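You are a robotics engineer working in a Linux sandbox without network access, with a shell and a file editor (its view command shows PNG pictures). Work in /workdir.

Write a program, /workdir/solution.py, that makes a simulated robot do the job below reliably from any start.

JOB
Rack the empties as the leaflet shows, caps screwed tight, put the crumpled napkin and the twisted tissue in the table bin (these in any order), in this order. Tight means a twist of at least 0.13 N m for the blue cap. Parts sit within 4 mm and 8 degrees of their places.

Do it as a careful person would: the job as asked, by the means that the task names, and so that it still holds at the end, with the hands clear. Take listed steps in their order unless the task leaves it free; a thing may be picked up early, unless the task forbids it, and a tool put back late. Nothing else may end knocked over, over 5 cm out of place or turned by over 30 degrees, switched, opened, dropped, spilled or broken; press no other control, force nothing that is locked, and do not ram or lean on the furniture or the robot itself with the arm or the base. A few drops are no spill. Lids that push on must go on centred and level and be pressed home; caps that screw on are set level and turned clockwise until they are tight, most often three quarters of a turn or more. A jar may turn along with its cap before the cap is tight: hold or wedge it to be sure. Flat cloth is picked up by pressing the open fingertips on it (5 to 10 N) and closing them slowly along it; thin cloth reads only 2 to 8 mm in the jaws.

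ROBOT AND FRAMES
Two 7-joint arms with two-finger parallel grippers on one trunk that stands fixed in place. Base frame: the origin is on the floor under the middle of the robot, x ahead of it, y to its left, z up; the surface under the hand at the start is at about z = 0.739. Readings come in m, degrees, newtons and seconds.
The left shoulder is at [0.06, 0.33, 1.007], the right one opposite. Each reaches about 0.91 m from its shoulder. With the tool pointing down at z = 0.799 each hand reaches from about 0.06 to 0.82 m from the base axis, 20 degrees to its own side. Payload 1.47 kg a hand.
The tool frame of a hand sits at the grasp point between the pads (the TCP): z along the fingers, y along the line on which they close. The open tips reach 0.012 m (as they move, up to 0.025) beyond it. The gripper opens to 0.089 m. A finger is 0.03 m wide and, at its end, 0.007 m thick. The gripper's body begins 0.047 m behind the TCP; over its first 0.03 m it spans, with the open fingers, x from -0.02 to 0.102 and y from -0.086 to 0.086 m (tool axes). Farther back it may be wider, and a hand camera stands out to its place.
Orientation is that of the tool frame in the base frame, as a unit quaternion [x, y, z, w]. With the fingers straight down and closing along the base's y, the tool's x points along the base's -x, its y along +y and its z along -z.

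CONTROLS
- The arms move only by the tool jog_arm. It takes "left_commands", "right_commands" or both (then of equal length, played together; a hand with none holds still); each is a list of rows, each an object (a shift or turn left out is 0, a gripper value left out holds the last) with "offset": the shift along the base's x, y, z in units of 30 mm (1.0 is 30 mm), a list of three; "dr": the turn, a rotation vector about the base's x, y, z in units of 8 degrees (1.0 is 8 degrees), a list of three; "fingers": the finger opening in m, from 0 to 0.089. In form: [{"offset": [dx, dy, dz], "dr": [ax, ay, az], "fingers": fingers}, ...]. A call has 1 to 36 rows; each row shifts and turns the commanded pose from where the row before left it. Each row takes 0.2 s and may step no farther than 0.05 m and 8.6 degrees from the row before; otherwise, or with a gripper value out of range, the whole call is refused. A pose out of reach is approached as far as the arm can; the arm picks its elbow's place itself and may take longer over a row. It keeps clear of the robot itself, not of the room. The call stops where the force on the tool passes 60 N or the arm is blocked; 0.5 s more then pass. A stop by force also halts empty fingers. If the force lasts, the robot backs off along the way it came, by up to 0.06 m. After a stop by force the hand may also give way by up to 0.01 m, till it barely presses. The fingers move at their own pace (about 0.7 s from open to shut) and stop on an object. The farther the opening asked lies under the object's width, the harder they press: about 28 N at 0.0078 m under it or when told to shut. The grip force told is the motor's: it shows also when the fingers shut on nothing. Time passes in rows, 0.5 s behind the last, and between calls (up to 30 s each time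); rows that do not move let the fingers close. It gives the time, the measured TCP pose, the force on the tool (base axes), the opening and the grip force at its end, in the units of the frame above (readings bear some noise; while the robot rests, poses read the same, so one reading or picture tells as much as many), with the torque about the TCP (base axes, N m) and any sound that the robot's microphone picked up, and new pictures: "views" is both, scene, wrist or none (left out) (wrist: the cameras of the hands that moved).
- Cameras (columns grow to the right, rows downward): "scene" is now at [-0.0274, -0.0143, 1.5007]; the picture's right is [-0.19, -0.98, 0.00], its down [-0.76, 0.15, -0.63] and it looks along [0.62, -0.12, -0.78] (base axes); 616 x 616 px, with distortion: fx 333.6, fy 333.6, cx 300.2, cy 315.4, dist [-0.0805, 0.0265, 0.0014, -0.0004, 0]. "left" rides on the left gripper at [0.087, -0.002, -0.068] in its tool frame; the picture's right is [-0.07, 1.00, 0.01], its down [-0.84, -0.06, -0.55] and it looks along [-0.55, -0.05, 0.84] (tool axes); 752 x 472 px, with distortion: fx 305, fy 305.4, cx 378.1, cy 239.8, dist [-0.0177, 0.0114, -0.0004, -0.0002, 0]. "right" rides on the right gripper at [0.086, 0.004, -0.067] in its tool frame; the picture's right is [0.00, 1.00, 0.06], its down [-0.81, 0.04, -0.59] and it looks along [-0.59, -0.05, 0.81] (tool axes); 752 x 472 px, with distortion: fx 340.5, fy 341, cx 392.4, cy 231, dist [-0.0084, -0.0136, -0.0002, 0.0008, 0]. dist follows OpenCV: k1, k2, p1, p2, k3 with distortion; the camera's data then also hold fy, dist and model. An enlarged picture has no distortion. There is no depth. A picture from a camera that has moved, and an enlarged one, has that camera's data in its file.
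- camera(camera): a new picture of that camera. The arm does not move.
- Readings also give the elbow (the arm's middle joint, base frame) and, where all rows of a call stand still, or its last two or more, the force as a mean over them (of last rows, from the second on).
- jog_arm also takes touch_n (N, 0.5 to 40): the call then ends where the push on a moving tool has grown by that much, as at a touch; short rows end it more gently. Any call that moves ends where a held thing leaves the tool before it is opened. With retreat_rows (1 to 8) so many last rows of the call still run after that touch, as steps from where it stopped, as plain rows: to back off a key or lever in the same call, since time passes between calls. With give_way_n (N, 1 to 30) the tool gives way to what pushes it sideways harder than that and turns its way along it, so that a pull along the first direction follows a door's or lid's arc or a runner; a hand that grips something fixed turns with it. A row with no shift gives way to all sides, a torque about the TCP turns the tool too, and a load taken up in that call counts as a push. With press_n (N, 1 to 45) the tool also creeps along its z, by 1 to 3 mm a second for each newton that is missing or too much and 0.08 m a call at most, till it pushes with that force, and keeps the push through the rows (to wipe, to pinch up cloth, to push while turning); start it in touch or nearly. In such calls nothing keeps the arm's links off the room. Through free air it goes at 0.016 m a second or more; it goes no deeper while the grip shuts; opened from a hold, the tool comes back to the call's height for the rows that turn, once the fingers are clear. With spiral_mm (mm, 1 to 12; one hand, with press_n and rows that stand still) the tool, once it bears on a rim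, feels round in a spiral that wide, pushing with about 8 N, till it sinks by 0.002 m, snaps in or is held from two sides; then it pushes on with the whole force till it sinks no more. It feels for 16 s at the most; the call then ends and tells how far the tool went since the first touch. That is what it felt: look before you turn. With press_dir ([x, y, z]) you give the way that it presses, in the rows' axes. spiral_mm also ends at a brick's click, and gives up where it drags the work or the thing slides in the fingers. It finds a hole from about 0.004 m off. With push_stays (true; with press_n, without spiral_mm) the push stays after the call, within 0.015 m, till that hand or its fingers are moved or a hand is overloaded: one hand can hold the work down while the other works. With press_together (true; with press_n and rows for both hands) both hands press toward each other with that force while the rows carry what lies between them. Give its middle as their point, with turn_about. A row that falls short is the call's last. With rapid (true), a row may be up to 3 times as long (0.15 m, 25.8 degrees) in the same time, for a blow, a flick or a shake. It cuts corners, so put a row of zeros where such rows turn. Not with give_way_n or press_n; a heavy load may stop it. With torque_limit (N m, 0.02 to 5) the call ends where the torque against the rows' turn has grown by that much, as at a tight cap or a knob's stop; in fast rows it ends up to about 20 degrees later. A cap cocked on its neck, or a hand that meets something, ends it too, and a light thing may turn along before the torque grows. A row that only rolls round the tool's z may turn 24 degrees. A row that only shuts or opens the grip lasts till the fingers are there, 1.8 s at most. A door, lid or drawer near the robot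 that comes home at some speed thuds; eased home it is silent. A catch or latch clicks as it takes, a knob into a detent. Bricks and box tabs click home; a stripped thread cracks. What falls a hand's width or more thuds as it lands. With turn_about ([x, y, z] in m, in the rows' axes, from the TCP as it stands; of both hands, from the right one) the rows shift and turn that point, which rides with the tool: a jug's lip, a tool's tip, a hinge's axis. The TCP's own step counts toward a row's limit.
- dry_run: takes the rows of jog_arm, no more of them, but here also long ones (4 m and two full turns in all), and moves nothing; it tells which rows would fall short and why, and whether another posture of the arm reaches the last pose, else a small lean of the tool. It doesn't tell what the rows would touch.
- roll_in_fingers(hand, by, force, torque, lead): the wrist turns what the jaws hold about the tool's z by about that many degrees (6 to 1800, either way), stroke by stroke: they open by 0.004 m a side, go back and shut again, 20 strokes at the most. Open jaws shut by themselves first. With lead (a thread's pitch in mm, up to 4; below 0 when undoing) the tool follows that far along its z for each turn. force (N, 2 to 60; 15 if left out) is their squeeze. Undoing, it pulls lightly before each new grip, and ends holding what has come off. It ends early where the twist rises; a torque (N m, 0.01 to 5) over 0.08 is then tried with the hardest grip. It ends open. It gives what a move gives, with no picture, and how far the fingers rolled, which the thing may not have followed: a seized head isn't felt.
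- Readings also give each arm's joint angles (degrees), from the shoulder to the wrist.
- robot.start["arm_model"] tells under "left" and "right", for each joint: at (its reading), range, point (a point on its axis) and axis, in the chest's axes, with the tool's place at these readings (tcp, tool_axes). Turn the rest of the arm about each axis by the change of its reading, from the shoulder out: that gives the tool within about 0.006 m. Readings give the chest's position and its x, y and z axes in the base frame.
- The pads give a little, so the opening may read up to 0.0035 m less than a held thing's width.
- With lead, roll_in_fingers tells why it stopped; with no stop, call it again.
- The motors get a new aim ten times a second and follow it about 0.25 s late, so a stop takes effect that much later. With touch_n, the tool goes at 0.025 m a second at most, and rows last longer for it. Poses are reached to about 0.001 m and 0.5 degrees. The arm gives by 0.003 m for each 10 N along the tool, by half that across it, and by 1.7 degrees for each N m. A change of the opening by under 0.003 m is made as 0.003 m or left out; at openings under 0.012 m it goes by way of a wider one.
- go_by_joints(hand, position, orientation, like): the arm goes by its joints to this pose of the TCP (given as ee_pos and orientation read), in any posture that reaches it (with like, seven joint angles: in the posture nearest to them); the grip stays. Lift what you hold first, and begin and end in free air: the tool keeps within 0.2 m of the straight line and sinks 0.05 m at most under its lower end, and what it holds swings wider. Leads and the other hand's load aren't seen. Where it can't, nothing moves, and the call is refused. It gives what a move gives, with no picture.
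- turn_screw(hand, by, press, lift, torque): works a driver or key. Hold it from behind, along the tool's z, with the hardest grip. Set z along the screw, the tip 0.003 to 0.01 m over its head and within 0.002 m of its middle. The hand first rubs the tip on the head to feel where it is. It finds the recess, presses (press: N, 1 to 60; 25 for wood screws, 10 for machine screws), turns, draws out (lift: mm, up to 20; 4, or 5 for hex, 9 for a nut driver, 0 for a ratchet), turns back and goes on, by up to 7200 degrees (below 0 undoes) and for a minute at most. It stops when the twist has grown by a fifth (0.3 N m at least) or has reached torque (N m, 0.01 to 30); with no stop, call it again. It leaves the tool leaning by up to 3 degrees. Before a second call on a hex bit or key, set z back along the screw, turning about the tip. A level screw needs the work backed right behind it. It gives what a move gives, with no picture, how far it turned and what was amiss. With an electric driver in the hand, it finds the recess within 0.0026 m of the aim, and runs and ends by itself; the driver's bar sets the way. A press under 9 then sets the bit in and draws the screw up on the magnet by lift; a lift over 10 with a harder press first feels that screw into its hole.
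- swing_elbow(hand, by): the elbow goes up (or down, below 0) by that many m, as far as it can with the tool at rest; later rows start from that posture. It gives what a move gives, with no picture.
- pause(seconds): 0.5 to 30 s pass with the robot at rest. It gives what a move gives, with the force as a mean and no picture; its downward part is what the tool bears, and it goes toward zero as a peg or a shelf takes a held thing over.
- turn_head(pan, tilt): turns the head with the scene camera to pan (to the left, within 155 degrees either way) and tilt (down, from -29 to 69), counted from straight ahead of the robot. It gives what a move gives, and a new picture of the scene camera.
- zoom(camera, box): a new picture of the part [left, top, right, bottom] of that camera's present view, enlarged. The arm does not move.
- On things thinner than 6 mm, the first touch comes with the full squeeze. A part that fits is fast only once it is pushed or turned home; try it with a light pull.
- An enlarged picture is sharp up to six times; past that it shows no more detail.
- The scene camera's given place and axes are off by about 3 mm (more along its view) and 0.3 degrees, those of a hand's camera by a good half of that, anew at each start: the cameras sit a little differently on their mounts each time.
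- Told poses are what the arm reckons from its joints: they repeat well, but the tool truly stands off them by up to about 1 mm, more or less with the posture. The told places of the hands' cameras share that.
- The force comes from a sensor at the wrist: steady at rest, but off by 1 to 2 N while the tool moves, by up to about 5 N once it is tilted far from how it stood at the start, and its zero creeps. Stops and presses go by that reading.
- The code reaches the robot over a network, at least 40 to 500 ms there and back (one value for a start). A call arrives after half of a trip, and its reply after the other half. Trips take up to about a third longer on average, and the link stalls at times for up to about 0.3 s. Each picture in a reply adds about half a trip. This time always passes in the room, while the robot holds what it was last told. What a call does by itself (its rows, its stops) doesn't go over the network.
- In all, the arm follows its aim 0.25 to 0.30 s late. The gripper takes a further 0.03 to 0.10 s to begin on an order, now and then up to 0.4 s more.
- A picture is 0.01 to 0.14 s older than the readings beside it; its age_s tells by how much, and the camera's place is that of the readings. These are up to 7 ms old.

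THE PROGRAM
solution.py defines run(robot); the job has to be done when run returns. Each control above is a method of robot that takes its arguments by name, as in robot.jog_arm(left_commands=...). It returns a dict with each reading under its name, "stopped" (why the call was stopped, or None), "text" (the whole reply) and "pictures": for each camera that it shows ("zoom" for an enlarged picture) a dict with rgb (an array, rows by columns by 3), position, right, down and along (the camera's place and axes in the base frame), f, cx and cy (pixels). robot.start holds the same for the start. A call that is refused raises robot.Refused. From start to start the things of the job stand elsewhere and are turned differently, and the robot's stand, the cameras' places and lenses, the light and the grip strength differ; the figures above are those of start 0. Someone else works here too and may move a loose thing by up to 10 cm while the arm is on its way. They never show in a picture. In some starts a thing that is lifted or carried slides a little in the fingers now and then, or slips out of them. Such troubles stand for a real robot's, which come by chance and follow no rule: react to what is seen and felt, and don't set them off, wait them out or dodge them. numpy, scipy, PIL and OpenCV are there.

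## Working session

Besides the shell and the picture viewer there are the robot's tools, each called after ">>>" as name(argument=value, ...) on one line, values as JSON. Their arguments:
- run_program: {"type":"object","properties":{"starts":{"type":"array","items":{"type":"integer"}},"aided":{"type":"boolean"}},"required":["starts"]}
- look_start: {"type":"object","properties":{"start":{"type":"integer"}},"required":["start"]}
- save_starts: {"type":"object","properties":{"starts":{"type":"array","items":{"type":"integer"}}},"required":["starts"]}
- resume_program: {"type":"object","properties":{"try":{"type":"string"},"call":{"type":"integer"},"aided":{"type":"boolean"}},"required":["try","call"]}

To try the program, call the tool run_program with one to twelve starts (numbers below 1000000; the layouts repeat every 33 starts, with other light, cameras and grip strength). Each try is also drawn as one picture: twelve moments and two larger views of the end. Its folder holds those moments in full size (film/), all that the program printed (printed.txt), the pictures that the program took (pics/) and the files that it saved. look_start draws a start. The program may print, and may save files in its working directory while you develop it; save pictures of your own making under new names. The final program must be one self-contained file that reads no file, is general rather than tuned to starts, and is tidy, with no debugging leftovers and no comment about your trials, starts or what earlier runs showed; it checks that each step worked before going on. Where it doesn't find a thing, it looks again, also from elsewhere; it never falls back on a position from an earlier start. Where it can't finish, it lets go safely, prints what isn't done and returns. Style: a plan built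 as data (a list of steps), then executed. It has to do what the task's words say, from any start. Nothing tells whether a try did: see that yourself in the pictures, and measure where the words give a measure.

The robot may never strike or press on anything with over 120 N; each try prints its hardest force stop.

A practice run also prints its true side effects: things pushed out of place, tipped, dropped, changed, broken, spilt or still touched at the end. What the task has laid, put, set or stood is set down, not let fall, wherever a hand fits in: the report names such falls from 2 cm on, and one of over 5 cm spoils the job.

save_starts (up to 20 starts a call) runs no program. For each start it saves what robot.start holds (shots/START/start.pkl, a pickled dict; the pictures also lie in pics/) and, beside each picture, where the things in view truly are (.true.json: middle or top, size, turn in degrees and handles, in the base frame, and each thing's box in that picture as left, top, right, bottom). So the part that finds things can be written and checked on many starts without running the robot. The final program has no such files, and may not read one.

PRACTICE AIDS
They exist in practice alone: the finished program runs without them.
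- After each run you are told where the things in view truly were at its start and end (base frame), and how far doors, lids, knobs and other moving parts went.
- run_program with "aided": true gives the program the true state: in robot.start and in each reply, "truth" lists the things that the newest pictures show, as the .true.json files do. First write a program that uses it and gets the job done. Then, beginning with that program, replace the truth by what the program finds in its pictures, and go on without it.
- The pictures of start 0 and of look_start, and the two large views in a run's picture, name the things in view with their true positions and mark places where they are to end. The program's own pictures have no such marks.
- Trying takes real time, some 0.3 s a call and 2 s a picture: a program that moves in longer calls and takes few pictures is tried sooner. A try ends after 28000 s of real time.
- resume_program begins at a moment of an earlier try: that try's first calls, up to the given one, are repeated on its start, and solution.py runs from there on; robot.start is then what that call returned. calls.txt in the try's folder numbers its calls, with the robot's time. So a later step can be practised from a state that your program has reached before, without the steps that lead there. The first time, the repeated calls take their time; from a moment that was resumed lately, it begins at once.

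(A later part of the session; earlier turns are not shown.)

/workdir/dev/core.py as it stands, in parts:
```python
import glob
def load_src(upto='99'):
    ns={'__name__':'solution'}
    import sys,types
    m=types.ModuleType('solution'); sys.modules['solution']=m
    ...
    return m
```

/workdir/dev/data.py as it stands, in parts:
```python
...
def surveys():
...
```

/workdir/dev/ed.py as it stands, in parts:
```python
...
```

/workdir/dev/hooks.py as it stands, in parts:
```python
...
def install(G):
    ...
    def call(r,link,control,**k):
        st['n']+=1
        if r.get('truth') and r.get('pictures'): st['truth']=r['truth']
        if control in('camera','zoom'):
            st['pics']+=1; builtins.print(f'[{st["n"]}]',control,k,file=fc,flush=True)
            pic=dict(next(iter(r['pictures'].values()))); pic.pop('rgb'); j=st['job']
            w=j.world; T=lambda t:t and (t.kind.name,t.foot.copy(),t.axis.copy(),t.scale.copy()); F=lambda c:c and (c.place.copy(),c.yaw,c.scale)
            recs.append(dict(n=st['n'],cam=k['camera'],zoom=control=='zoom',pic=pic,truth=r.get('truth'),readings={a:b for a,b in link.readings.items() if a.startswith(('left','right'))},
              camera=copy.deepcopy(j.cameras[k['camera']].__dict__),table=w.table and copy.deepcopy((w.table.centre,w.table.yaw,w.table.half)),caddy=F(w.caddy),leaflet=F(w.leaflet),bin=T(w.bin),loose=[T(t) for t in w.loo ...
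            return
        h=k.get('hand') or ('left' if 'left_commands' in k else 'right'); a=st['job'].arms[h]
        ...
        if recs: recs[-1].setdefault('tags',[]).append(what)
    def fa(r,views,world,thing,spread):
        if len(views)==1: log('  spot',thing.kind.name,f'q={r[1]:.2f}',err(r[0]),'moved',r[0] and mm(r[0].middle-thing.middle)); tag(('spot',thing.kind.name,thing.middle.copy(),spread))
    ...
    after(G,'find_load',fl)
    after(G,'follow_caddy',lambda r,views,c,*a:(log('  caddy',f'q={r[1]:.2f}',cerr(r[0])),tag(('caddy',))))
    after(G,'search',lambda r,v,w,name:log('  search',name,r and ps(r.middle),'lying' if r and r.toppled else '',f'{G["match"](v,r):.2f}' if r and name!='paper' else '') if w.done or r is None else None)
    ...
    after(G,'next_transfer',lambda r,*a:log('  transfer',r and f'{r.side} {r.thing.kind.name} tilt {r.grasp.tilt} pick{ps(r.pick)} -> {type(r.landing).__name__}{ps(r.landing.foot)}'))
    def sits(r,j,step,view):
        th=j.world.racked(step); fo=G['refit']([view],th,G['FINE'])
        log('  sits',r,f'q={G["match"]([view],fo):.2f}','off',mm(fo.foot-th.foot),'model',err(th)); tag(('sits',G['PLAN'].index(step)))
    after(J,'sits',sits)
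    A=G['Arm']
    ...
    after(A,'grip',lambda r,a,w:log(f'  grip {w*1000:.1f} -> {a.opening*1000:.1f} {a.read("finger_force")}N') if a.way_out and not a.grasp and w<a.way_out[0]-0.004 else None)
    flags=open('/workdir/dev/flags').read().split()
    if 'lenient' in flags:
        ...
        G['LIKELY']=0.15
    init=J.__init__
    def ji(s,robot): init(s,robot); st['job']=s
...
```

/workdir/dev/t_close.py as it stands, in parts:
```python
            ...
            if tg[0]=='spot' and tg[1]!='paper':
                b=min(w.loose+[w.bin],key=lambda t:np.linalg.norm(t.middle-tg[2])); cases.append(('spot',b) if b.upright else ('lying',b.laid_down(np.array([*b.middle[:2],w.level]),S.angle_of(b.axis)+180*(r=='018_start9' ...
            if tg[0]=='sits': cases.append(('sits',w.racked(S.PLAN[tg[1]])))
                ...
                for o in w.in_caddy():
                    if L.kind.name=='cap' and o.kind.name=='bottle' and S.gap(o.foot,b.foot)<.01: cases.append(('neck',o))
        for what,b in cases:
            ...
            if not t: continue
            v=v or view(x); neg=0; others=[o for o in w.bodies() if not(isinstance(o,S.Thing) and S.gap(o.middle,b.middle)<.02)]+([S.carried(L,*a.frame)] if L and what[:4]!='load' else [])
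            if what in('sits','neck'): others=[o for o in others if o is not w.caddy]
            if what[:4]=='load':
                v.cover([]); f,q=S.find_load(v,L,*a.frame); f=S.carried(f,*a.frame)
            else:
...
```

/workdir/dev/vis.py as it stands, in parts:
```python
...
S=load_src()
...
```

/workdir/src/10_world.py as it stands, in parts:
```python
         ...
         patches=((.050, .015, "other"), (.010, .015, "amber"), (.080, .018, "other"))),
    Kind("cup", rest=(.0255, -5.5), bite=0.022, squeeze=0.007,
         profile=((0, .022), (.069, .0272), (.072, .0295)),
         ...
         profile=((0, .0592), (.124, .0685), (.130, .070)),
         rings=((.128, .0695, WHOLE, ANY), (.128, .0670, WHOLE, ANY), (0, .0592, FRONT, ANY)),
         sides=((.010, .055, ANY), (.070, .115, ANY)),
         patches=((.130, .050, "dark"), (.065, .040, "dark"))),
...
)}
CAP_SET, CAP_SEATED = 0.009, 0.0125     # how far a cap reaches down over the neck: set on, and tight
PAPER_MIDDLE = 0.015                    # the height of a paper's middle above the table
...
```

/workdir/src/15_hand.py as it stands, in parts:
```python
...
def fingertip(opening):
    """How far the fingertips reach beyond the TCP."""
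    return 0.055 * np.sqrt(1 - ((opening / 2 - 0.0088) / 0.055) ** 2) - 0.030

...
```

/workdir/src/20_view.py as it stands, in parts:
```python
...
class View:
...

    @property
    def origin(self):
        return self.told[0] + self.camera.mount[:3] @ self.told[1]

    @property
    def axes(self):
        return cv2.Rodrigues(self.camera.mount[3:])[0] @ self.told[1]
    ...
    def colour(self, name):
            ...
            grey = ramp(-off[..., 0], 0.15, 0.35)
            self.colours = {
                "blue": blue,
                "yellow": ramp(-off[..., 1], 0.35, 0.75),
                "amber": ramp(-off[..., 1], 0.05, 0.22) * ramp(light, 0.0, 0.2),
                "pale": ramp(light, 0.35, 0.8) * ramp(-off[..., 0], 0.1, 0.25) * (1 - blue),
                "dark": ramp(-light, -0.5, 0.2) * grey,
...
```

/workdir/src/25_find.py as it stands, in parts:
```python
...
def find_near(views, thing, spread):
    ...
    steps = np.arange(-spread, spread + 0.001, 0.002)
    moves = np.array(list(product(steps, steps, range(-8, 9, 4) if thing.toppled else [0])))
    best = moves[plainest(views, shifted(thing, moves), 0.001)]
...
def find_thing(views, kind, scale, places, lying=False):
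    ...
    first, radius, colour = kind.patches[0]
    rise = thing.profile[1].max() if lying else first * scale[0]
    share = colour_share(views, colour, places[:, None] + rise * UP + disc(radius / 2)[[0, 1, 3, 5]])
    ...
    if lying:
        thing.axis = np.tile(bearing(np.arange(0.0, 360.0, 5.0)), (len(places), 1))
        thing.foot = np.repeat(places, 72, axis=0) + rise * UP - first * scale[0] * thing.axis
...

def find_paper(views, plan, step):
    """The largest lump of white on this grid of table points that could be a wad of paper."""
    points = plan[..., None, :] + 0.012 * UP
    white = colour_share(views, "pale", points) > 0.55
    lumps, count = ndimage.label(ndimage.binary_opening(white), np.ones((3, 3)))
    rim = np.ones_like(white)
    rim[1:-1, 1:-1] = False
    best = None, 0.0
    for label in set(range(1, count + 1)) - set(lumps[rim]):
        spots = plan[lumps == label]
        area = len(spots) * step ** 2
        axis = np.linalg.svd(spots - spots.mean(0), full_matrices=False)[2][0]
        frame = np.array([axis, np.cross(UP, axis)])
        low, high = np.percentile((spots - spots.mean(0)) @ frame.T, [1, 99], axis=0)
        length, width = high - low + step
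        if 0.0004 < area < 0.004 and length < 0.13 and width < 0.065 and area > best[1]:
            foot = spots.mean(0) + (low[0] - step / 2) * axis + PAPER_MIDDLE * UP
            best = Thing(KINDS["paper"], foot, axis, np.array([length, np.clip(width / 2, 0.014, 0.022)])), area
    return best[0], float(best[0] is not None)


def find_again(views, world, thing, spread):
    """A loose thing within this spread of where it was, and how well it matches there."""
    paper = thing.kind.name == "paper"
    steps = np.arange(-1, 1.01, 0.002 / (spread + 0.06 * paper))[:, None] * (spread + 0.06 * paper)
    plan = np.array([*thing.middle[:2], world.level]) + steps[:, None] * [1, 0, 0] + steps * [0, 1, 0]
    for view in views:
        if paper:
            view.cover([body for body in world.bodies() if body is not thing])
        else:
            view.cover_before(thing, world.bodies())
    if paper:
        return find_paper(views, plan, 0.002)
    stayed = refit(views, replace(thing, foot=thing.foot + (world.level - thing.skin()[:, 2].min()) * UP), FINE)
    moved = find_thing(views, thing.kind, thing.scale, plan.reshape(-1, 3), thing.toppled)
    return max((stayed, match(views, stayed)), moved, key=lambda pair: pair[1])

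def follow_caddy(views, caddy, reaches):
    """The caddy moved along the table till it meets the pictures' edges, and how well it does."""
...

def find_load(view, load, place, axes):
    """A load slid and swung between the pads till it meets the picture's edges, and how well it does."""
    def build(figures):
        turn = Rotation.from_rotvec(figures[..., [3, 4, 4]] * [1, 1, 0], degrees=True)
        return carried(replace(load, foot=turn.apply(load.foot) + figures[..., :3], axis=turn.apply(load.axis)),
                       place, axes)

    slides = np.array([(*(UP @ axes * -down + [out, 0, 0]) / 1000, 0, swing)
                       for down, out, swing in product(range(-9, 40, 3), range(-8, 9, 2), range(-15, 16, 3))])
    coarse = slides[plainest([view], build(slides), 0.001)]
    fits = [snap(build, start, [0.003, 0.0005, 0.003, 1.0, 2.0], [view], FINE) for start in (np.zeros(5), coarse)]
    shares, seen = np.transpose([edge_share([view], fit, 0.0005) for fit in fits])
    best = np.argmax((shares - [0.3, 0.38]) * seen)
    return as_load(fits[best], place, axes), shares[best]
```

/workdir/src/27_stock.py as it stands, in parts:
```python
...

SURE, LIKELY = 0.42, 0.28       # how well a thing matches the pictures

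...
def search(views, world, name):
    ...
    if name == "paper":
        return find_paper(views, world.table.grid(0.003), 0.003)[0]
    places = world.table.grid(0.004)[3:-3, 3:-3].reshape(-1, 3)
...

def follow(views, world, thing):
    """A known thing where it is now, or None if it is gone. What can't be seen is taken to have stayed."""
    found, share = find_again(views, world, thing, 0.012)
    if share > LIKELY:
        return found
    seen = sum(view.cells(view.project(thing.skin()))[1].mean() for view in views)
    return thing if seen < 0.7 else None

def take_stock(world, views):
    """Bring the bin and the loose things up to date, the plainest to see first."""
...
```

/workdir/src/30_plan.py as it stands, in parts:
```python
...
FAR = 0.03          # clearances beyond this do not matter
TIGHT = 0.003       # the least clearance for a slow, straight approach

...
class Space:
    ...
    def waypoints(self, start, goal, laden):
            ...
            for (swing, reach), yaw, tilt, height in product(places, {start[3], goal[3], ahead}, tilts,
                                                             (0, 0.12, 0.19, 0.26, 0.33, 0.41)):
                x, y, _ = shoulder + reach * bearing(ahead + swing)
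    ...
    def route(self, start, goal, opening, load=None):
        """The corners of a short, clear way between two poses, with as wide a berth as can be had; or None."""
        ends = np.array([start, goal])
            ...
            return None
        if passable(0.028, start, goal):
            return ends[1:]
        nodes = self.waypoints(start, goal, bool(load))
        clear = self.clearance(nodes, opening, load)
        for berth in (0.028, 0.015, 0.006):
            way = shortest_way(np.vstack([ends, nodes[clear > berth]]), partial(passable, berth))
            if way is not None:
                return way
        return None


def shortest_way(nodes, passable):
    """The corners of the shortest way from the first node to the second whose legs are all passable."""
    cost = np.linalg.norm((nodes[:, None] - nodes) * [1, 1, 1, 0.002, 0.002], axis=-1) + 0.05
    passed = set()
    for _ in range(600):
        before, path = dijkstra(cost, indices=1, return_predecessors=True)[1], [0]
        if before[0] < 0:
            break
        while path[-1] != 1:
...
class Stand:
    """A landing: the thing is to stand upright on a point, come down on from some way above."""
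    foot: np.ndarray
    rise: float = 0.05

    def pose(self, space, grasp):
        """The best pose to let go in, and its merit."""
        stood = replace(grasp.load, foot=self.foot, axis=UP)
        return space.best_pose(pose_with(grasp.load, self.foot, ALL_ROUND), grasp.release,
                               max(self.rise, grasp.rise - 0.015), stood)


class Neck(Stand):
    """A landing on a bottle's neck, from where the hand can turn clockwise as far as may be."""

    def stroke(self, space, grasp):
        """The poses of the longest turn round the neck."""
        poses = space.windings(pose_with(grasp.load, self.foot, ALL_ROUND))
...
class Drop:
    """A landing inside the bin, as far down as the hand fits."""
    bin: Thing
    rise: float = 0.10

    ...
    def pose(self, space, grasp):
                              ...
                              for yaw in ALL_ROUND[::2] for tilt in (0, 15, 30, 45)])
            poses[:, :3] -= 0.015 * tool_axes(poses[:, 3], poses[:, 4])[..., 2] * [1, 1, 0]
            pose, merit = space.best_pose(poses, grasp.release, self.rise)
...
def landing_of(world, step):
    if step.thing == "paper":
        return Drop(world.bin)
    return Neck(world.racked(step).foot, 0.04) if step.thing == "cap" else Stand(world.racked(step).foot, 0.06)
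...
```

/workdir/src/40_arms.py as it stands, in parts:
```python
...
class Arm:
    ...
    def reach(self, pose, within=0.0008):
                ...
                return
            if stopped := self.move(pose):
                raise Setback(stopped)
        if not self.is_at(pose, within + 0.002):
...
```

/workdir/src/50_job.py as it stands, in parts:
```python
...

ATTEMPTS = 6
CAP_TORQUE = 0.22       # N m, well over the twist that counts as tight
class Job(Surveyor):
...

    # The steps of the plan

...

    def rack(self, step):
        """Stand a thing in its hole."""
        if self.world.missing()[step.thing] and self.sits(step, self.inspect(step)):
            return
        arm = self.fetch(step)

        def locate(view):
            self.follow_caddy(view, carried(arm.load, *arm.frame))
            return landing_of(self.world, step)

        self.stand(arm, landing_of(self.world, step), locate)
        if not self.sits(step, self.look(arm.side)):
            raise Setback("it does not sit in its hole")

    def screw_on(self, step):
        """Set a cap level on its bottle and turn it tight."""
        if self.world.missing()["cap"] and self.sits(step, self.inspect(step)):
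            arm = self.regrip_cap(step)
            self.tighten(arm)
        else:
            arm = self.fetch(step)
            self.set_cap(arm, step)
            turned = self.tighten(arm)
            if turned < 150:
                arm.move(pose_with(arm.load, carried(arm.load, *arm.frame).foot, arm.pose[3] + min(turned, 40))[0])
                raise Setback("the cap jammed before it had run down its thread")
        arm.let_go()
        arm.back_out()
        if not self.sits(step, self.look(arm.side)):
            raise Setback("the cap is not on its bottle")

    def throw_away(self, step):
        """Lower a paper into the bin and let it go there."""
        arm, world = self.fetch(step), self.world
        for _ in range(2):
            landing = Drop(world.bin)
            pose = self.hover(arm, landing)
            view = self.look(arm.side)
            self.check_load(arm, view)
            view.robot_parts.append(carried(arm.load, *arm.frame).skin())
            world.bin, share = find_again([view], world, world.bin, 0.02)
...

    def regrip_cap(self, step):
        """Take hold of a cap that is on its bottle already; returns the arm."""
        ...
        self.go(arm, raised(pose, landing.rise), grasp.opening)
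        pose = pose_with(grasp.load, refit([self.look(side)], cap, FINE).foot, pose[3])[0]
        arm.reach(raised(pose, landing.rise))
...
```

```bash
cd /workdir/dev && python3 - <<'EOF'
from ed import *
p='src/30_plan.py'
sub(p,'''        """The corners of a short, clear way between two poses, with as wide a berth as can be had; or None."""''',
'''        """The corners of a clear way between two poses, as high and with as wide a berth as can be had; or None."""''')
span(p,'''        if passable(0.028, start, goal):''','    passed = set()','''        nodes = self.waypoints(start, goal, bool(load))
        clear = self.clearance(nodes, opening, load)
        for berth in (0.028, 0.015, 0.006):
            free = np.vstack([ends, nodes[clear > berth]])
            lowest = to_base(free, load.skin() if load else np.array([fingertip(opening) * UP]))[..., 2].min(-1)
            way = best_way(free, np.maximum(self.table.centre[2] + TALLEST - lowest, 0), partial(passable, berth))
            if way is not None:
                return way
        return None


def best_way(nodes, depths, passable):
    """The corners of a short way from the first node to the second that shuns going across at some depth."""
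    legs = (nodes[:, None] - nodes) * [1, 1, 1, 0.002, 0.002]
    across = np.linalg.norm(legs * [1, 1, 0, 1, 1], axis=-1)
    cost = 0.05 + np.linalg.norm(legs, axis=-1) + 12 * across * (depths[:, None] + depths)
''')
sub(p,'TIGHT = 0.003 ','TALLEST = 0.21      # nothing that may have been moved stands higher than this\nTIGHT = 0.003 ')
sub(p,'(0, 0.12, 0.19, 0.26, 0.33, 0.41)','(0, 0.12, 0.19, 0.25, 0.32, 0.40)')
sub('src/15_hand.py','** 2) - 0.030','** 2) - 0.0293')

p='src/10_world.py'
sub(p,'''rings=((.128, .0695, WHOLE, ANY), (.128, .0670, WHOLE, ANY), (0, .0592, FRONT, ANY)),
         sides=((.010, .055, ANY), (.070, .115, ANY)),''','''rings=((.128, .0700, BACK, BLUER), (.128, .0695, WHOLE, ANY), (0, .0592, FRONT, ANY)),
         sides=((.010, .055, ANY), (.070, .115, BLUER)),''')
sub(p,'''CAP_SET, CAP_SEATED =''','''NECK = replace(KINDS["bottle"], rings=KINDS["bottle"].rings[:4], sides=((.162, .170, ANY),))
CAP_SET, CAP_SEATED =''')
sub(p,'bite=0.022, squeeze=0.007','bite=0.022, squeeze=0.008')

p='src/25_find.py'
sub(p,'''    rise = thing.profile[1].max() if lying else first * scale[0]''','''    rise = kind.rest[0] * scale[1] if lying else first * scale[0]''')
span(p,'''        thing.axis = np.tile(bearing(np.arange(0.0, 360.0, 5.0))''','    else:','''        thing = thing.laid_down(np.repeat(places, 72, axis=0), np.tile(np.arange(0.0, 360.0, 5.0), len(places)))
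''')
sub(p,'''range(-8, 9, 4) if thing.toppled else [0]''','''(-4, 0, 4, 176, 180, 184) if thing.toppled else [0]''')
span(p,'def find_again','def follow_caddy','''def find_again(views, world, thing, spread):
    """A thing on the table within this spread of where it was, and how well it shows there."""
    spot = np.array([*thing.middle[:2], world.level])
    if thing.kind.name == "paper":
        for view in views:
            view.cover([body for body in world.bodies() if body is not thing])
        steps = np.arange(-spread - 0.06, spread + 0.06, 0.002)[:, None]
        return find_paper(views, spot + steps[:, None] * [1, 0, 0] + steps * [0, 1, 0], 0.002)
    for view in views:
        view.cover_before(thing, world.bodies())
    return find_near(views, thing.laid_down(spot, angle_of(thing.axis)) if thing.toppled else thing.set_down(spot), spread)


''')
span(p,'def find_load',None,'''def find_load(view, load, place, axes):
    """A load as it has swung, and perhaps slid, between the pads; and how well it shows there."""
    ways = np.array([np.cross([0, 1, 0], UP @ axes), [0, 1, 0], -UP @ axes])     # out, across and down
    pads = np.array([0, 0, 0.012])

    def build(figures):
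        turn = Rotation.from_rotvec(figures[..., 3:] @ ways[:2], degrees=True)
        foot = pads + turn.apply(load.foot - pads) + figures[..., :3] @ ways
        return carried(replace(load, foot=foot, axis=turn.apply(load.axis)), place, axes)

    slides = np.array(list(product(np.arange(-8, 9, 2) / 1000, [0], np.arange(-9, 40, 3) / 1000, [0], range(-15, 16, 3))))
    slides = slides[slides[:, 2] < -(load.at(load.height) - 2 * pads) @ ways[2]]
    stayed = snap(build, np.zeros(5), [0.0003, 0.0003, 0.001, 1.0, 1.0], [view], FINE[1:])
    slid = snap(build, slides[plainest([view], build(slides), 0.001)], [0.002, 0.0003, 0.002, 1.0, 2.0], [view], FINE[1:])
    shares, seen = np.transpose([edge_share([view], fit, 0.0005) for fit in (stayed, slid)])
    best = int(shares[1] > shares[0] + 0.06 and np.argmax((shares - 0.3) * seen))
    return as_load((stayed, slid)[best], place, axes), shares[best]


''')
p='src/27_stock.py'
span(p,'def follow(','    seen = sum','''def follow(views, world, thing):
    """A known thing where it is now, or None if it is gone. What can't be seen is taken to have stayed."""
    found, _ = find_again(views, world, thing, 0.008)
    if found and (found.kind.name == "paper" or match(views, found) > LIKELY):
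        return found
''')
sub('dev/t_close.py',"S.angle_of(b.axis)+180*(r=='018_start9' and n<150)","S.angle_of(b.axis)")
sub('dev/t_close.py',"cases.append(('neck',o))","cases.append(('neck',replace(o,kind=S.NECK)))")
sub('dev/t_close.py',"if L and what[:4]!='load'","if L and what[:4]!='load' and L.kind.rings")
EOF
cat > t_things.py <<'EOF'
from vis import *
from hooks import NAMES
from dataclasses import replace
for L in (map(int,sys.argv[1:]) if sys.argv[1:] else data.surveys()):
    r=data.load(L); t0=time.time(); C,V=views(r)
    w=S.World(S.find_table(V[0],0.739)); full=[V[0],V[4],V[6]]; use=V[1:]
    S.locate_fixtures(w,full,use); S.take_stock(w,use); out=f'{L:2d}'; t1=time.time()-t0
    for th in [w.bin]+w.loose:
        name=th.kind.name
        e,x=min([(np.hypot(*(th.middle[:2]-x['centre'][:2])),x) for x in r['T'] if x['name'] in NAMES[name]] or [(9,0)],key=lambda p:p[0])
        f,_=S.find_again(use,w,th,.008)
        out+=f'|{name[:3]} {S.match(use,f)*100 if name!="paper" else 0:2.0f} {e*1000:.0f}'
        if th.toppled: g=S.refit(use,S.shifted(f,np.array([0,0,180.])),S.FINE); out+=f' L{S.wrap(S.angle_of(th.axis)-x["yaw"]):.0f} flip {S.match(use,g)*100:.0f}'
    for v in V: v.cover(w.bodies())
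    G=w.table.grid(0.004)[3:-3,3:-3].reshape(-1,3); G=G[np.minimum(*[np.linalg.norm((G-sh)[:,:2],axis=1) for sh in S.SHOULDER.values()])<0.96]
    out+=' ('+' '.join(f'{S.find_thing(use,S.KINDS[n],np.full(2,w.caddy.scale),G,ly)[1]*100:.0f}' for n,ly in(('glass',0),('glass',1),('cap',0),('can',0),('cup',0),('cup',1),('bottle',0),('bottle',1)))+')'
    p=S.search(use,w,'paper')
    print(out,p and p.middle,dict(w.missing()) or '',round(t1),flush=True)
    cv2.imwrite(f'/workdir/out/t{L}.png',np.vstack([np.hstack([draw(v,w.bodies()+[p]*bool(p)) for v in V[1:4]]),np.pad(np.hstack([draw(V[i],w.bodies()+[p]*bool(p)) for i in (5,7)]),((0,0),(0,616*3-752*2),(0,0)))]))
EOF
./all.sh t_things.py
```

```text
 0|bin 87 4|cup 89 5|can 71 1|bot 72 2 L-96 flip 35|bot 69 2|pap  0 8|pap  0 1|cap 100 2|cap 98 2|gla 82 3|gla 80 4 (17 22 10 13 11 16 6 9) None  15
 1|bin 78 3|cup 68 3|can 85 1|bot 74 2 L-97 flip 34|bot 66 2|pap  0 7|pap  0 2|cap 106 2|cap 52 2|gla 87 2|gla 80 2 (0 11 0 3 31 32 0 0) [0.3925 0.1614 0.7437]  15
 2|bin 73 0|cup 99 1|can 91 1|bot 79 1 L-97 flip 37|bot 57 2|pap  0 4|pap  0 2|cap 99 1|cap 79 1|gla 53 2|gla 43 1 (22 24 0 23 22 26 0 0) None  15
 3|bin 76 2|cup 94 1|can 57 2|bot 72 1 L-96 flip 33|bot 52 1|pap  0 3|pap  0 9|cap 104 1|cap 101 1|gla 79 1|gla 71 0 (12 14 0 0 14 9 6 4) None  15
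 4|bin 91 3|cup 95 3|can 71 2|bot 68 2 L-96 flip 30|bot 66 3|pap  0 9|pap  0 2|cap 105 2|cap 102 2|gla 77 4|gla 68 3 (12 14 0 9 18 18 0 0) None  14
 5|bin 93 0|cup 91 1|can 64 3|bot 64 3 L-96 flip 27|bot 63 5|pap  0 7|pap  0 2|cap 107 1|cap 105 1|gla 78 3|gla 77 0 (18 17 0 0 21 21 0 0) [ 0.4724 -0.3256  0.7528]  14
 6|bin 81 3|cup 82 2|can 93 2|bot 69 1 L-96 flip 32|bot 64 1|pap  0 7|pap  0 0|cap 102 1|cap 100 1|gla 74 1|gla 67 2 (13 15 1 6 11 13 2 2) None  15
 7|bin 90 5|cup 86 4|can 42 1|bot 60 1 L-96 flip 28|bot 51 2|pap  0 7|pap  0 2|cap 106 2|cap 103 2|gla 66 2|gla 64 3 (22 15 1 0 18 0 0 1) None  15
 8|bin 91 3|cup 83 2|can 50 1|bot 68 1 L-96 flip 32|bot 66 2|pap  0 7|pap  0 1|cap 97 2|cap 90 1|gla 65 2|gla 75 3 (17 16 1 5 16 16 2 3) None  15
 9|bin 83 2|cup 98 2|can 67 1|bot 64 1 L-96 flip 29|bot 37 1|pap  0 5|pap  0 1|cap 102 1|cap 96 1|gla 73 2|gla 64 1 (18 12 1 11 25 25 1 1) None  15
10|bin 74 4|cup 103 1|can 72 1|bot 67 1 L-96 flip 34|bot 54 1|pap  0 6|pap  0 1|cap 105 2|cap 100 1|gla 82 2|gla 73 4 (18 25 6 0 24 25 5 5) None  15
11|bin 88 8|cup 98 4|can 85 7|bot 73 6 L-96 flip 33|bot 41 3|pap  0 10|pap  0 3|cap 107 6|cap 106 6|gla 78 7|gla 76 8 (18 20 3 15 25 24 5 4) None  15
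12|bin 85 1|cup 93 1|can 54 3|bot 73 2 L-96 flip 33|bot 55 3|pap  0 7|pap  0 1|cap 95 1|cap 72 0|gla 73 3|gla 67 1 (14 13 1 7 19 17 2 2) None  15
13|bin 91 2|cup 89 2|can 87 2|bot 75 1 L-96 flip 37|bot 73 0|pap  0 8|pap  0 2|cap 101 1|cap 100 2|gla 88 1|gla 81 3 (14 13 0 3 19 20 5 3) [ 0.3431 -1.0123  0.7616]  15
14|bin 96 2|cup 89 1|can 75 1|bot 72 1 L-97 flip 39|bot 46 0|pap  0 8|pap  0 1|cap 105 1|cap 100 1|gla 64 2|gla 69 1 (17 20 4 0 27 27 5 3) None  14
15|bin 73 2|cup 88 1|can 72 1|bot 77 1 L-96 flip 34|bot 63 2|pap  0 5|pap  0 1|cap 105 2|cap 105 2|gla 65 1|gla 60 2 (23 16 2 9 18 28 2 2) None  14
16|bin 86 2|cup 78 2|can 55 2|bot 70 2 L-97 flip 34|bot 55 1|pap  0 7|pap  0 2|cap 104 1|cap 88 2|gla 68 2|gla 66 2 (15 22 4 8 23 27 4 4) None  15
17|bin 79 3|cup 95 2|can 77 2|bot 75 1 L-96 flip 36|bot 69 2|pap  0 11|pap  0 2|cap 106 3|cap 99 3|gla 76 4|gla 70 3 (14 16 8 9 24 21 3 3) None  15
18|bin 87 9000|cup 95 2|can 98 3|bot 69 1 L-96 flip 35|bot 65 1|pap  0 7|pap  0 2|cap 105 0|cap 81 1|gla 80 1|gla 81 1 (13 12 0 0 12 0 1 1) None  16
19|bin 78 2|cup 79 3|can 45 2|bot 74 3 L-96 flip 39|bot 70 2|pap  0 6|pap  0 2|cap 106 3|cap 105 1|gla 77 5|gla 55 1 (16 20 7 0 10 15 6 5) None  15
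```

```bash
cd /workdir/dev && python3 - <<'EOF'
from vis import *
for L,p in((1,[0.3925,0.1614,0.7407]),(5,[0.4724,-0.3256,0.7498]),(13,[0.3431,-1.0123,0.7586])):
    r=data.load(L); C,V=views(r); w=S.World(S.find_table(V[0],0.739)); use=V[1:]
    S.locate_fixtures(w,[V[0],V[4],V[6]],use); S.take_stock(w,use); o=[]
    for v in use:
        v.cover(w.bodies()); c,s=v.cells(v.project(np.array(p))); o.append((int(s),round(float(v.colour('pale')[c]),1),int(np.exp(v.log[c][1]))))
    print(L,o,[ (t.kind.name,round(S.gap(t.middle,p),3)) for t in w.loose if S.gap(t.middle,p)<.12])
    for t in w.loose:
        if t.kind.name=='paper':
            o=[]
            for v in use:
                v.cover([b for b in w.bodies() if b is not t]); c,s=v.cells(v.project(t.middle+S.disc(.005))); g=v.log[...,1]; rough=cv2.blur(np.abs(cv2.GaussianBlur(g,(0,0),.7)-cv2.GaussianBlur(g,(0,0),2)),(3,3)); c2,s2=v.cells(v.project(np.array(p)+S.disc(.005)))
                o.append((int(s.sum()),int(np.median(rough[c])*1000),int(np.median(rough[c2])*1000) if s2.all() else -1))
            print('   ',o)
EOF
```

```text
1 [(0, 0.0, 41), (0, 0.0, 24), (1, 0.0, 22), (1, 1.0, 247), (1, 1.0, 235), (0, 0.0, 40), (0, 0.0, 36)] [('cup', 0.035)]
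    [(0, 11, -1), (0, 129, -1), (7, 23, 20), (7, 67, 74), (7, 30, 76), (0, 104, -1), (0, 130, -1)]
    [(0, 3, -1), (1, 44, -1), (7, 26, 20), (7, 26, 74), (7, 15, 76), (6, 8, -1), (7, 17, -1)]
5 [(0, 0.0, 189), (0, 0.0, 186), (0, 0.0, 43), (0, 0.7, 100), (0, 0.2, 72), (1, 1.0, 236), (1, 1.0, 219)] [('can', 0.109), ('bottle', 0.042)]
    [(0, 6, -1), (0, 52, -1), (7, 28, -1), (7, 57, -1), (7, 53, -1), (7, 81, 1), (0, 63, 1)]
    [(0, 6, -1), (7, 31, -1), (7, 36, -1), (7, 40, -1), (7, 28, -1), (0, 3, 1), (0, 3, 1)]
13 [(0, 1.0, 110), (0, 0.0, 49), (0, 0.0, 46), (0, 0.0, 49), (0, 0.0, 43), (1, 0.7, 91), (1, 0.6, 89)] []
    [(0, 99, -1), (0, 3, -1), (7, 24, -1), (7, 72, -1), (7, 29, -1), (7, 101, 64), (0, 46, 24)]
    [(0, 99, -1), (7, 40, -1), (7, 32, -1), (7, 37, -1), (7, 40, -1), (7, 16, 64), (7, 20, 24)]
```

```bash
cd /workdir/dev && python3 - <<'EOF'
from rep import *
o=[]
for L in data.surveys():
    r=data.load(L); C,V=views(r)
    for t in r['T']:
        if t['name'] in NAMES['paper']:
            for v in V[1:]:
                c,s=v.cells(v.project(np.array(t['centre'])+np.vstack([S.disc(.004),S.disc(.008)])))
                if s.all(): o.append(np.median(np.exp(v.log[c].min(-1))-6))
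print(np.percentile(o,[5,50,90,99,100]))
g=[]
for L in data.surveys():
    r=data.load(L); C,V=views(r)
    for v in (V[4],V[6]):
        n=v.project(np.array([*v.origin[:2],.74])); m=cv2.erode(np.exp(v.log.min(-1))-6,np.ones((5,5))); y=int(np.clip(n[1],0,400)); g.append(int(m[max(y-90,0):y+90,200:550].max()))
print(sorted(g))
EOF
```

```text
[142.5306 189.8194 223.7914 244.1151 248.7623]
[73, 99, 124, 125, 180, 198, 202, 204, 209, 212, 213, 214, 218, 219, 222, 224, 225, 227, 232, 233, 234, 235, 239, 240, 242, 244, 244, 245, 248, 248, 249, 250, 250, 253, 254, 254, 254, 254, 254, 254]
```

```bash
cd /workdir/dev && python3 - <<'EOF'
from ed import *
p='src/20_view.py'
sub(p,'''            self.colours = {
                "blue": blue,''','''            pale = ramp(light, 0.35, 0.8) * ramp(-off[..., 0], 0.1, 0.25) * (1 - blue)
            glare = (light > 0.9) & (cv2.morphologyEx(light, cv2.MORPH_GRADIENT, np.ones((5, 5))) < 0.03)
            self.colours = {
                "blue": blue,''')
sub(p,'''                "pale": ramp(light, 0.35, 0.8) * ramp(-off[..., 0], 0.1, 0.25) * (1 - blue),''','''                "pale": pale,
                "crumpled": pale * ~ndimage.maximum_filter(glare, 13),''')
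p='src/25_find.py'
span(p,'def find_paper','def follow_caddy','''def find_paper(views, plan, step):
    """The largest lump on this grid of table points that could be a wad of paper, or None."""
    white = colour_share(views, "crumpled", plan[..., None, :] + 0.012 * UP) > 0.55
    lumps, count = ndimage.label(ndimage.binary_opening(white), np.ones((3, 3)))
    rim = np.ones_like(white)
    rim[1:-1, 1:-1] = False
    paper, largest = None, 0.0004
    for label in set(range(1, count + 1)) - set(lumps[rim]):
        spots = plan[lumps == label]
        area = len(spots) * step ** 2
        axis = np.linalg.svd(spots - spots.mean(0), full_matrices=False)[2][0]
        frame = np.array([axis, np.cross(UP, axis)])
        low, high = np.percentile((spots - spots.mean(0)) @ frame.T, [1, 99], axis=0)
        length, width = high - low + step
        if largest < area < 0.004 and length < 0.13 and width < 0.065:
            foot = spots.mean(0) + (low[0] - step / 2) * axis + PAPER_MIDDLE * UP
            paper, largest = Thing(KINDS["paper"], foot, axis, np.array([length, np.clip(width / 2, .014, .022)])), area
    return paper


def find_close(view, thing, spread):
    """A thing as one picture from close by shows it, within this spread of where it should be; or None."""
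    if thing.kind.name == "paper":
        spine = thing.at(np.linspace(0.3, 0.7, 9)[:, None] * thing.height)
        return thing if colour_share([view], "other", spine) > 0.5 else None
    found, share = find_near([view], thing, spread)
    return found if share > (0.38 if thing.toppled else 0.48) else None


''')
p='src/27_stock.py'
sub(p,'return find_paper(views, world.table.grid(0.003), 0.003)[0]','return find_paper(views, world.table.grid(0.003)[4:-4, 4:-4], 0.003)')
span(p,'def follow(','def take_stock','''def follow(views, world, thing):
    """A known thing where it is now, or None if it is gone. What can't be seen is taken to have stayed."""
    spot, others = np.array([*thing.middle[:2], world.level]), [body for body in world.bodies() if body is not thing]
    if thing.kind.name == "paper":
        for view in views:
            view.cover(others)
        steps = np.arange(-0.07, 0.07, 0.002)[:, None]
        found = find_paper(views, spot + steps[:, None] * [1, 0, 0] + steps * [0, 1, 0], 0.002)
    else:
        for view in views:
            view.cover_before(thing, others)
        resting = thing.laid_down(spot, angle_of(thing.axis)) if thing.toppled else thing.set_down(spot)
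        found, share = find_near(views, resting, 0.008)
        found = found if share > 0.5 and match(views, found) > LIKELY else None
    seen = sum(view.cells(view.project(thing.skin()))[1].mean() for view in views)
    return found or (thing if seen < 0.7 else None)


''')
sub(p,'SURE, LIKELY = 0.42, 0.28','SURE, LIKELY = 0.50, 0.30')

p='src/40_arms.py'
sub(p,'''    @property
    def pose(self):''','''    @property
    def holds(self):
        return self.read("finger_force") > 0.45

    @property
    def pose(self):''')
sub(p,'''            if stopped := self.move(pose):
                raise Setback(stopped)''','''            stopped = self.move(pose)
            if stopped and not ("left the tool" in stopped and self.holds):
                raise Setback(stopped)''')

p='src/50_job.py'
span(p,'ATTEMPTS = 6','    # The steps of the plan','''ATTEMPTS = 7
CAP_TORQUE = 0.22       # N m, well over the twist that counts as tight
HOME = 0.008            # a load that stops higher than this above its landing has met a rim
# Where to try again then: so many millimetres toward the camera's side and across.
NUDGES = ((0, 0), (0, 0), (-1.5, 0), (1.5, 0), (0, 1.5), (0, -1.5), (-3, 0), (3, 0))


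class Job(Surveyor):
    def carry_out(self, step):
        """Do a step, taking stock anew after each setback; returns whether it is done."""
        for attempt in range(ATTEMPTS):
            try:
                if attempt:
                    self.free_hands()
                    self.look_again(attempt)
                getattr(self, step.action)(step)
            except Setback as setback:
                print(f"{step}: {setback}")
            else:
                self.world.done.append(step)
                return True
        return False

    def look_again(self, attempt):
        """Take stock anew, every other time from elsewhere."""
        if self.world.caddy:
            self.survey(thorough=attempt % 2 == 0)
        else:
            self.link.call("turn_head", pan=8.0 * (attempt - 1) * (-1) ** attempt, tilt=50.0)

    def free_hands(self):
        """Back out from among the things, and set down what a hand still holds."""
        for arm in self.arms.values():
            arm.grasp = arm.grasp if arm.holds else None
            arm.back_out()
            if arm.grasp:
                self.check_load(arm)
                here, space = carried(arm.load, *arm.frame).foot, Space(self.world, arm.side)
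                landings = [landing for landing in map(Stand, free_spots(self.world, here, here))
                            if landing.pose(space, arm.grasp)[0] is not None]
                if not landings:
                    raise Setback("there is no free spot to set the load down on")
                self.set_aside(arm, landings[0])

    def put_down_here(self):
        """Lower what a hand still holds till it touches, and let go."""
        for arm in self.arms.values():
            if arm.grasp:
                arm.way_out = arm.grasp.release, arm.pose[2]
                lowest = carried(arm.load, *arm.frame).skin()[:, 2].min()
                arm.feel_down(raised(arm.pose, self.world.level - lowest), 3.0, 0.003)
                arm.let_go()
                arm.back_out()

    def give_up(self):
        for tidy_up in (self.free_hands, self.put_down_here, self.park) if self.world.caddy else ():
            try:
                tidy_up()
            except Setback as setback:
                print(setback)

''')
span(p,'    def rack(self, step):','    def regrip_cap','''    def rack(self, step):
        """Stand a thing in its hole."""
        if self.world.missing()[step.thing] and self.sits(step, self.inspect(step)):
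            return
        arm = self.fetch(step)
        self.bring_home(arm, landing_of(self.world, step), partial(self.find_hole, step))
        arm.let_go()
        arm.back_out()
        if not self.sits(step, self.look(arm.side)):
            raise Setback("it does not sit in its hole")

    def screw_on(self, step):
        """Set a cap level on its bottle and turn it tight."""
        if self.world.missing()["cap"] and self.sits(step, self.inspect(step)):
            arm = self.regrip_cap(step)
            self.tighten(arm)
        else:
            arm = self.fetch(step)
            self.bring_home(arm, landing_of(self.world, step), partial(self.find_neck, step))
            turned = self.tighten(arm)
            if turned < 150:
                arm.move(pose_with(arm.load, carried(arm.load, *arm.frame).foot, arm.pose[3] + min(turned, 40))[0])
                raise Setback("the cap jammed before it had run down its thread")
        arm.let_go()
        arm.back_out()
        if not self.sits(step, self.look(arm.side)):
            raise Setback("the cap is not on its bottle")

    def throw_away(self, step):
        """Lower a paper into the bin and let it go there."""
        arm, world = self.fetch(step), self.world
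        for _ in range(2):
            landing = Drop(world.bin)
            pose = self.hover(arm, landing)
            self.spot(arm, world.bin, 0.012)
            if gap(world.bin.foot, landing.foot) < 0.002:
                break
        arm.way_out = arm.grasp.release, arm.pose[2]
        if arm.feel_down(pose, 4.0, 0.005) > 0.02:
            raise Setback("the hand met something above the bin")
        self.check_load(arm)
        arm.let_go()
        arm.back_out()

    def look_it_over(self, _):
        """With the hands clear, see that all is as it should be."""
        self.survey()

    # Taking things

    def fetch(self, step):
        """Get a step's thing into a hand that can bring it to its landing, by way of the table if need be."""
        for _ in range(5):
            if self.world.missing()[step.thing] or not self.world.bin:
                raise Setback("not all things are to be seen")
            landing = landing_of(self.world, step)
            transfer = next_transfer(self.world, step.thing, landing)
            if transfer is None:
                break
            arm = self.take(transfer)
            if transfer.landing is landing:
                return arm
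            self.set_aside(arm, transfer.landing)
        raise Setback("no hand can bring it to its place")

    def spot(self, arm, thing, spread):
        """Bring a thing's place up to date from a hand's camera."""
        view = self.look(arm.side)
        view.cover_before(thing, self.world.bodies())
        found = find_close(view, thing, spread)
        if found is None:
            raise Setback(f"the {thing.kind.name} is not where it was")
        turned = found.axis @ thing.axis < 0
        thing.foot, thing.axis = found.foot, found.axis
        if turned:
            raise Setback(f"the {thing.kind.name} lies the other way round")

    def take(self, transfer):
        """Come down on a thing as it is seen from just above, grip it and lift it; returns the arm."""
        arm, thing, grasp, pick = self.arms[transfer.side], transfer.thing, transfer.grasp, transfer.pick
        space, paper = Space(self.world, arm.side, thing), thing.kind.name == "paper"
        for _ in range(3):
            self.go(arm, raised(pick, grasp.rise), grasp.opening)
            self.spot(arm, thing, 0.024)
            grasp = grasp_of(thing, grasp.tilt)
            poses = space.windings(grasp.poses)
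            pick = poses[np.argmin(np.abs(poses[:, 3] - pick[3]))]
            if space.column_clearance(pick[None], grasp.opening, grasp.rise, thing, slack=-0.007)[0] < TIGHT / 2:
                raise Setback(f"there is no room for the hand at the {thing.kind.name}")
            if arm.is_at(raised(pick, grasp.rise), 0.012):
                break
        arm.reach(raised(pick, grasp.rise), 0.0012)
        arm.way_out = grasp.opening, arm.pose[2]
        if arm.feel_down(pick, 4.0, 0.005) > 0.004:
            raise Setback(f"the hand met something above the {thing.kind.name}")
        if not paper:
            self.spot(arm, thing, 0.008)
            offset = as_load(thing, *arm.frame).middle - grasp.load.middle
            if np.linalg.norm(offset) > 0.006:
                raise Setback(f"the {thing.kind.name} has moved")
            grasp.load.foot += offset * [1, 0, 1]
        arm.grip(PAPER_PINCH if paper else grasp.width - thing.kind.squeeze)
        if not arm.holds:
            raise Setback(f"the fingers missed the {thing.kind.name}")
        arm.grasp = grasp
        self.world.loose.remove(thing)
        arm.back_out()
        self.check_load(arm)
        return arm

    def check_load(self, arm):
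        """Make sure that a hand still holds its load, and see how it sits there; returns the picture."""
        if not arm.holds:
            raise Setback(f"the {arm.load.kind.name} has slipped out of the hand")
        if arm.load.kind.name == "paper":
            return None
        view = self.look(arm.side)
        arm.grasp = replace(arm.grasp, load=find_load(view, arm.load, *arm.frame))
        return view

    # Setting things down

    def hover(self, arm, landing):
        """Bring a load above its landing; returns the pose to let go in."""
        pose, _ = landing.pose(Space(self.world, arm.side), arm.grasp)
        if pose is None:
            raise Setback("as it sits in the hand, it can't be brought to its place")
        self.go(arm, raised(pose, landing.rise))
        return pose

    def line_up(self, arm, landing, locate):
        """Hold a load upright over its landing as both are seen from there; returns the pose to go down to."""
        for _ in range(4):
            view = self.check_load(arm)
            if locate:
                landing = locate(view, carried(arm.load, *arm.frame))
            aim = pose_with(arm.load, landing.foot, arm.pose[3])[0]
            if arm.is_at(raised(aim, landing.rise), 0.012):
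                return aim
            self.hover(arm, landing)
        raise Setback("it can't be lined up with its place")

    def bring_home(self, arm, landing, locate=None):
        """Lower a load till it rests on its landing, which locate finds anew in each picture."""
        self.hover(arm, landing)
        for toward, across in NUDGES:
            aim = self.line_up(arm, landing, locate)
            aim[:3] += (toward * bearing(aim[3]) + across * bearing(aim[3] + 90)) / 1000
            arm.reach(raised(aim, landing.rise))
            arm.way_out = arm.grasp.release, aim[2] + max(landing.rise, arm.grasp.rise - 0.015)
            if arm.feel_down(raised(aim, landing.gently), 4.0, 0.004) < 0.002:
                if arm.feel_down(raised(aim, -0.004), 3.0, 0.001) < 0.004 + HOME:
                    return
            self.check_load(arm)
            if carried(arm.load, *arm.frame).foot[2] < landing.foot[2] + 0.7 * HOME:
                return
            arm.reach(raised(aim, landing.rise), 0.004)
            arm.way_out = None
        raise Setback("it does not go all the way down")

    def set_aside(self, arm, landing):
        """Set a load down on a free spot of the table."""
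        load = arm.load
        self.bring_home(arm, landing)
        arm.let_go()
        arm.back_out()
        if load.kind.name == "paper":
            load = replace(load, scale=np.array([2 * load.scale[1], 0.02]))
        self.world.loose.append(load.set_down(landing.foot, arm.pose[3]))

    def find_hole(self, step, view, held):
        """The landing in a hole of the caddy, as a picture shows it."""
        view.cover([held, *(body for body in self.world.bodies() if isinstance(body, Thing))])
        caddy, share = follow_caddy([view], self.world.caddy, FINE)
        if share < 0.4:
            raise Setback("the caddy is not where it was")
        self.world.caddy = caddy
        return landing_of(self.world, step)

    def inspect(self, step):
        """A close picture of a step's place."""
        thing = self.world.racked(step)
        top = thing.at(thing.height)
        side = min(SIDES, key=lambda side: gap(SHOULDER[side], top))
        poses = Space(self.world, side).viewpoints(top, 0.24)
        if not len(poses):
            raise Setback("there is no room to look at its place")
        self.go(self.arms[side], poses[np.argmin(np.abs(posture(side, poses)[1]) + np.abs(poses[:, 4] - 45))], WIDE_OPEN)
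        return self.look(side)

    def sits(self, step, view):
        """A step's thing, if a picture shows it in its place."""
        thing = self.world.racked(step)
        view.cover_before(thing, [other for other in self.world.in_caddy() if gap(other.foot, thing.foot) > 0.02])
        return find_close(view, thing, 0.004)

    # Caps

    def find_neck(self, step, view, held):
        """The landing on a bottle's neck, as a picture shows it."""
        bottle = replace(self.world.racked(replace(step, thing="bottle")), kind=NECK)
        view.cover([held])
        found = find_close(view, bottle, 0.008)
        if found is None:
            raise Setback("the bottle is not where it was")
        landing = landing_of(self.world, step)
        return replace(landing, foot=landing.foot + found.foot - bottle.foot)

''')
sub(p,'''        pose = pose_with(grasp.load, refit([self.look(side)], cap, FINE).foot, pose[3])[0]''','''        pose = pose_with(grasp.load, (self.sits(step, self.look(side)) or cap).foot, pose[3])[0]''')
p='src/25_find.py'
sub(p,'''    return as_load((stayed, slid)[best], place, axes), shares[best]''','''    return as_load((stayed, slid)[best], place, axes)''')
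sub(p,'''between the pads; and how well it shows there."""''','''between the pads."""''')
p='src/30_plan.py'
sub(p,'''    rise: float = 0.05

''','''    rise: float = 0.05
    gently = 0.006      # the last stretch, where a touch is expected

''')
sub(p,'''as far as may be."""

''','''as far as may be."""
    gently = CAP_SEATED + 0.005

''')
span(p,'''    bin: Thing
    rise: float = 0.10''','            poses[:, :3] -= 0.015','''    foot: np.ndarray
    height: float
    rise: float = 0.10

    def pose(self, space, grasp):
        for depth in (0.050, 0.040, 0.030, 0.020, 0.005):
            poses = np.array([[*(self.foot + (self.height - depth) * UP), yaw, tilt]
                              for yaw in ALL_ROUND[::2] for tilt in (0, 15, 30, 45)])
''')
sub(p,'return Drop(world.bin)','return Drop(world.bin.foot, world.bin.height)')
sub('src/50_job.py','landing = Drop(world.bin)','landing = landing_of(world, step)')

p='dev/hooks.py'
span(p,'    def fa(r,views,world','    after(G,\'follow_caddy\'','''    def fn(r,views,thing,spread):
        if len(views)==1: log('  near','neck' if thing.kind is G['NECK'] else thing.kind.name,f'q={r[1]:.2f}',err(r[0]),'moved',mm((r[0].middle-thing.middle)[:2]))
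    after(G,'find_near',fn)
    after(G,'find_close',lambda r,view,thing,spread:tag(('spot',thing.kind.name,thing.middle.copy(),spread)) if thing in st['job'].world.loose+[st['job'].world.bin] else None)
    def fl(r,view,load,place,axes):
        b=G['carried'](r,place,axes); log('  load',load.kind.name,f'q={G["edge_share"]([view],b,.0005)[0]:.2f}',err(b),'dfoot',mm(r.foot-load.foot)); tag(('load',))
    after(G,'find_load',fl)
''')
span(p,'    def sits(r,j,step,view):','    after(J,\'sits\'','''    def sits(r,j,step,view):
        log('  sits',bool(r),'model',err(j.world.racked(step))); tag(('sits',G['PLAN'].index(step)))
''')
span(p,"    flags=open(","    init=J.__init__","")
sub(p,"        if r.get('truth') and r.get('pictures'): st['truth']=r['truth']\n","""        if r.get('truth') and r.get('pictures'):
            st['truth']=r['truth']
            for t in r['truth']:
                if 'centre' not in t: continue
                c=np.array(t['centre']); seen=st.setdefault('seen',{}).setdefault(t['name'],[]); d=min((np.linalg.norm(c-o) for o in seen),default=0)
                if d>.008 and st['job'].world.done and not any(a.grasp and np.linalg.norm(a.pose[:3]-c)<.13 and t['name'] in NAMES[a.load.kind.name] for a in st['job'].arms.values()): log('  !!NEW',t['name'],ps(c),t.get('tilt'),f'{d*1000:.0f}')
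                if d>.001 or not seen: seen.append(c)
""")
EOF
: > flags; ./build; export OMP_NUM_THREADS=1 OPENBLAS_NUM_THREADS=1; sed -i "s/f,q=S.find_load(v,L,\*a.frame); f=S.carried(f,\*a.frame)/f=S.carried(S.find_load(v,L,*a.frame),*a.frame); q=S.edge_share([v],f,.0005)[0]/" t_close.py; python3 t_close.py 018_start0 018_start35 018_start9 bottle > /tmp/a & python3 t_close.py 018_start0 018_start35 018_start9 cap can glass cup bin | grep -v "sits\|can  \|glass  s\|cup    s\|cap    s"; wait; cat /tmp/a
```

```text
1924 solution.py
bin    spot  n=  4 mean [ 3.6 -2.2  1.4  0. ] sd [1.2 0.4 0.6 0. ] worst 1.9 018_start0:508 q 0.58 018_start0:507 med 0.63 neg 0.36
cap    load  n= 35 mean [0.1 0.1 0.9 7.5] sd [2.2 0.3 2.3 5.1] worst 10.0 018_start0:193 q 0.68 018_start0:147 med 0.78 neg 0.00
cup    load  n= 10 mean [-1.2  0.3 -0.9  1.9] sd [1.8 0.7 1.9 2.4] worst 5.0 018_start0:318 q 0.77 018_start0:318 med 0.77 neg 0.00
glass  load  n=  6 mean [-0.5 -0.1  0.2  0.4] sd [0.6 0.3 0.7 0.6] worst 1.3 018_start0:288 q 0.61 018_start0:297 med 0.65 neg 0.00
bottle load  n= 37 mean [-0.4  0.1 -1.   0.1] sd [0.9 0.7 2.5 0.5] worst 5.7 018_start35:143 q 0.51 018_start0:124 med 0.60 neg 0.00
bottle loadL n= 55 mean [-1.5  0.  -1.3  0.5] sd [1.  0.4 7.2 0.9] worst 37.0 018_start9:173 q 0.35 018_start9:179 med 0.47 neg 0.00
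bottle lying n= 14 mean [3.2 0.6 1.  0. ] sd [6.6 2.6 0.5 0. ] worst 17.4 018_start9:98 q 0.23 018_start9:98 med 0.51 neg 0.47
bottle neck  n= 10 mean [0.6 0.5 0.9 0. ] sd [0.4 0.7 0.4 0. ] worst 2.2 018_start9:218 q 0.73 018_start9:271 med 0.79 neg 0.00
bottle sits  n=  5 mean [0.4 0.2 0.7 0. ] sd [0.4 0.9 0.4 0. ] worst 1.5 018_start9:203 q 0.61 018_start35:253 med 0.66 neg 0.24
bottle spot  n= 18 mean [0.4 0.2 0.6 0. ] sd [0.5 0.5 0.4 0. ] worst 1.5 018_start9:59 q 0.72 018_start35:117 med 0.75 neg 0.29
```

```bash
cd /workdir/dev && V=1 SHOW="018_start9:173 018_start9:218 018_start0:137 018_start0:141 018_start0:193 018_start9:284 018_start35:143" python3 t_close.py 018_start0 018_start9 018_start35 | grep "^    "
```

```text
     018_start35:143 [-1.7  0.2 -6.6 -0.9] [0.54 0.  ]
     018_start9:173 [ -0.8  -0.7 -38.3   2.4] [0.36 0.  ]
     018_start0:141 [0.2 0.9 0.3 0. ] [0.81 0.  ]
     018_start0:193 [0.1 0.1 0.3 0. ] [0.81 0.  ]
     018_start9:218 [1.5 2.4 1.2 0. ] [0.8 0. ]
     018_start9:284 [ 0.6 -0.   1.2  0. ] [0.76 0.  ]
     018_start0:137 [ 1.2 -0.4  0.8  0.6] [0.79 0.  ]
     018_start0:141 [ 0.7 -0.1  0.3  0.2] [0.7 0. ]
     018_start0:193 [-7.2  0.3 -5.9  1.4] [0.75 0.  ]
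     018_start9:218 [-0.1 -0.8  1.2  0.5] [0.7 0. ]
     018_start9:284 [ 1.2  0.2  2.5 13.9] [0.78 0.  ]
```

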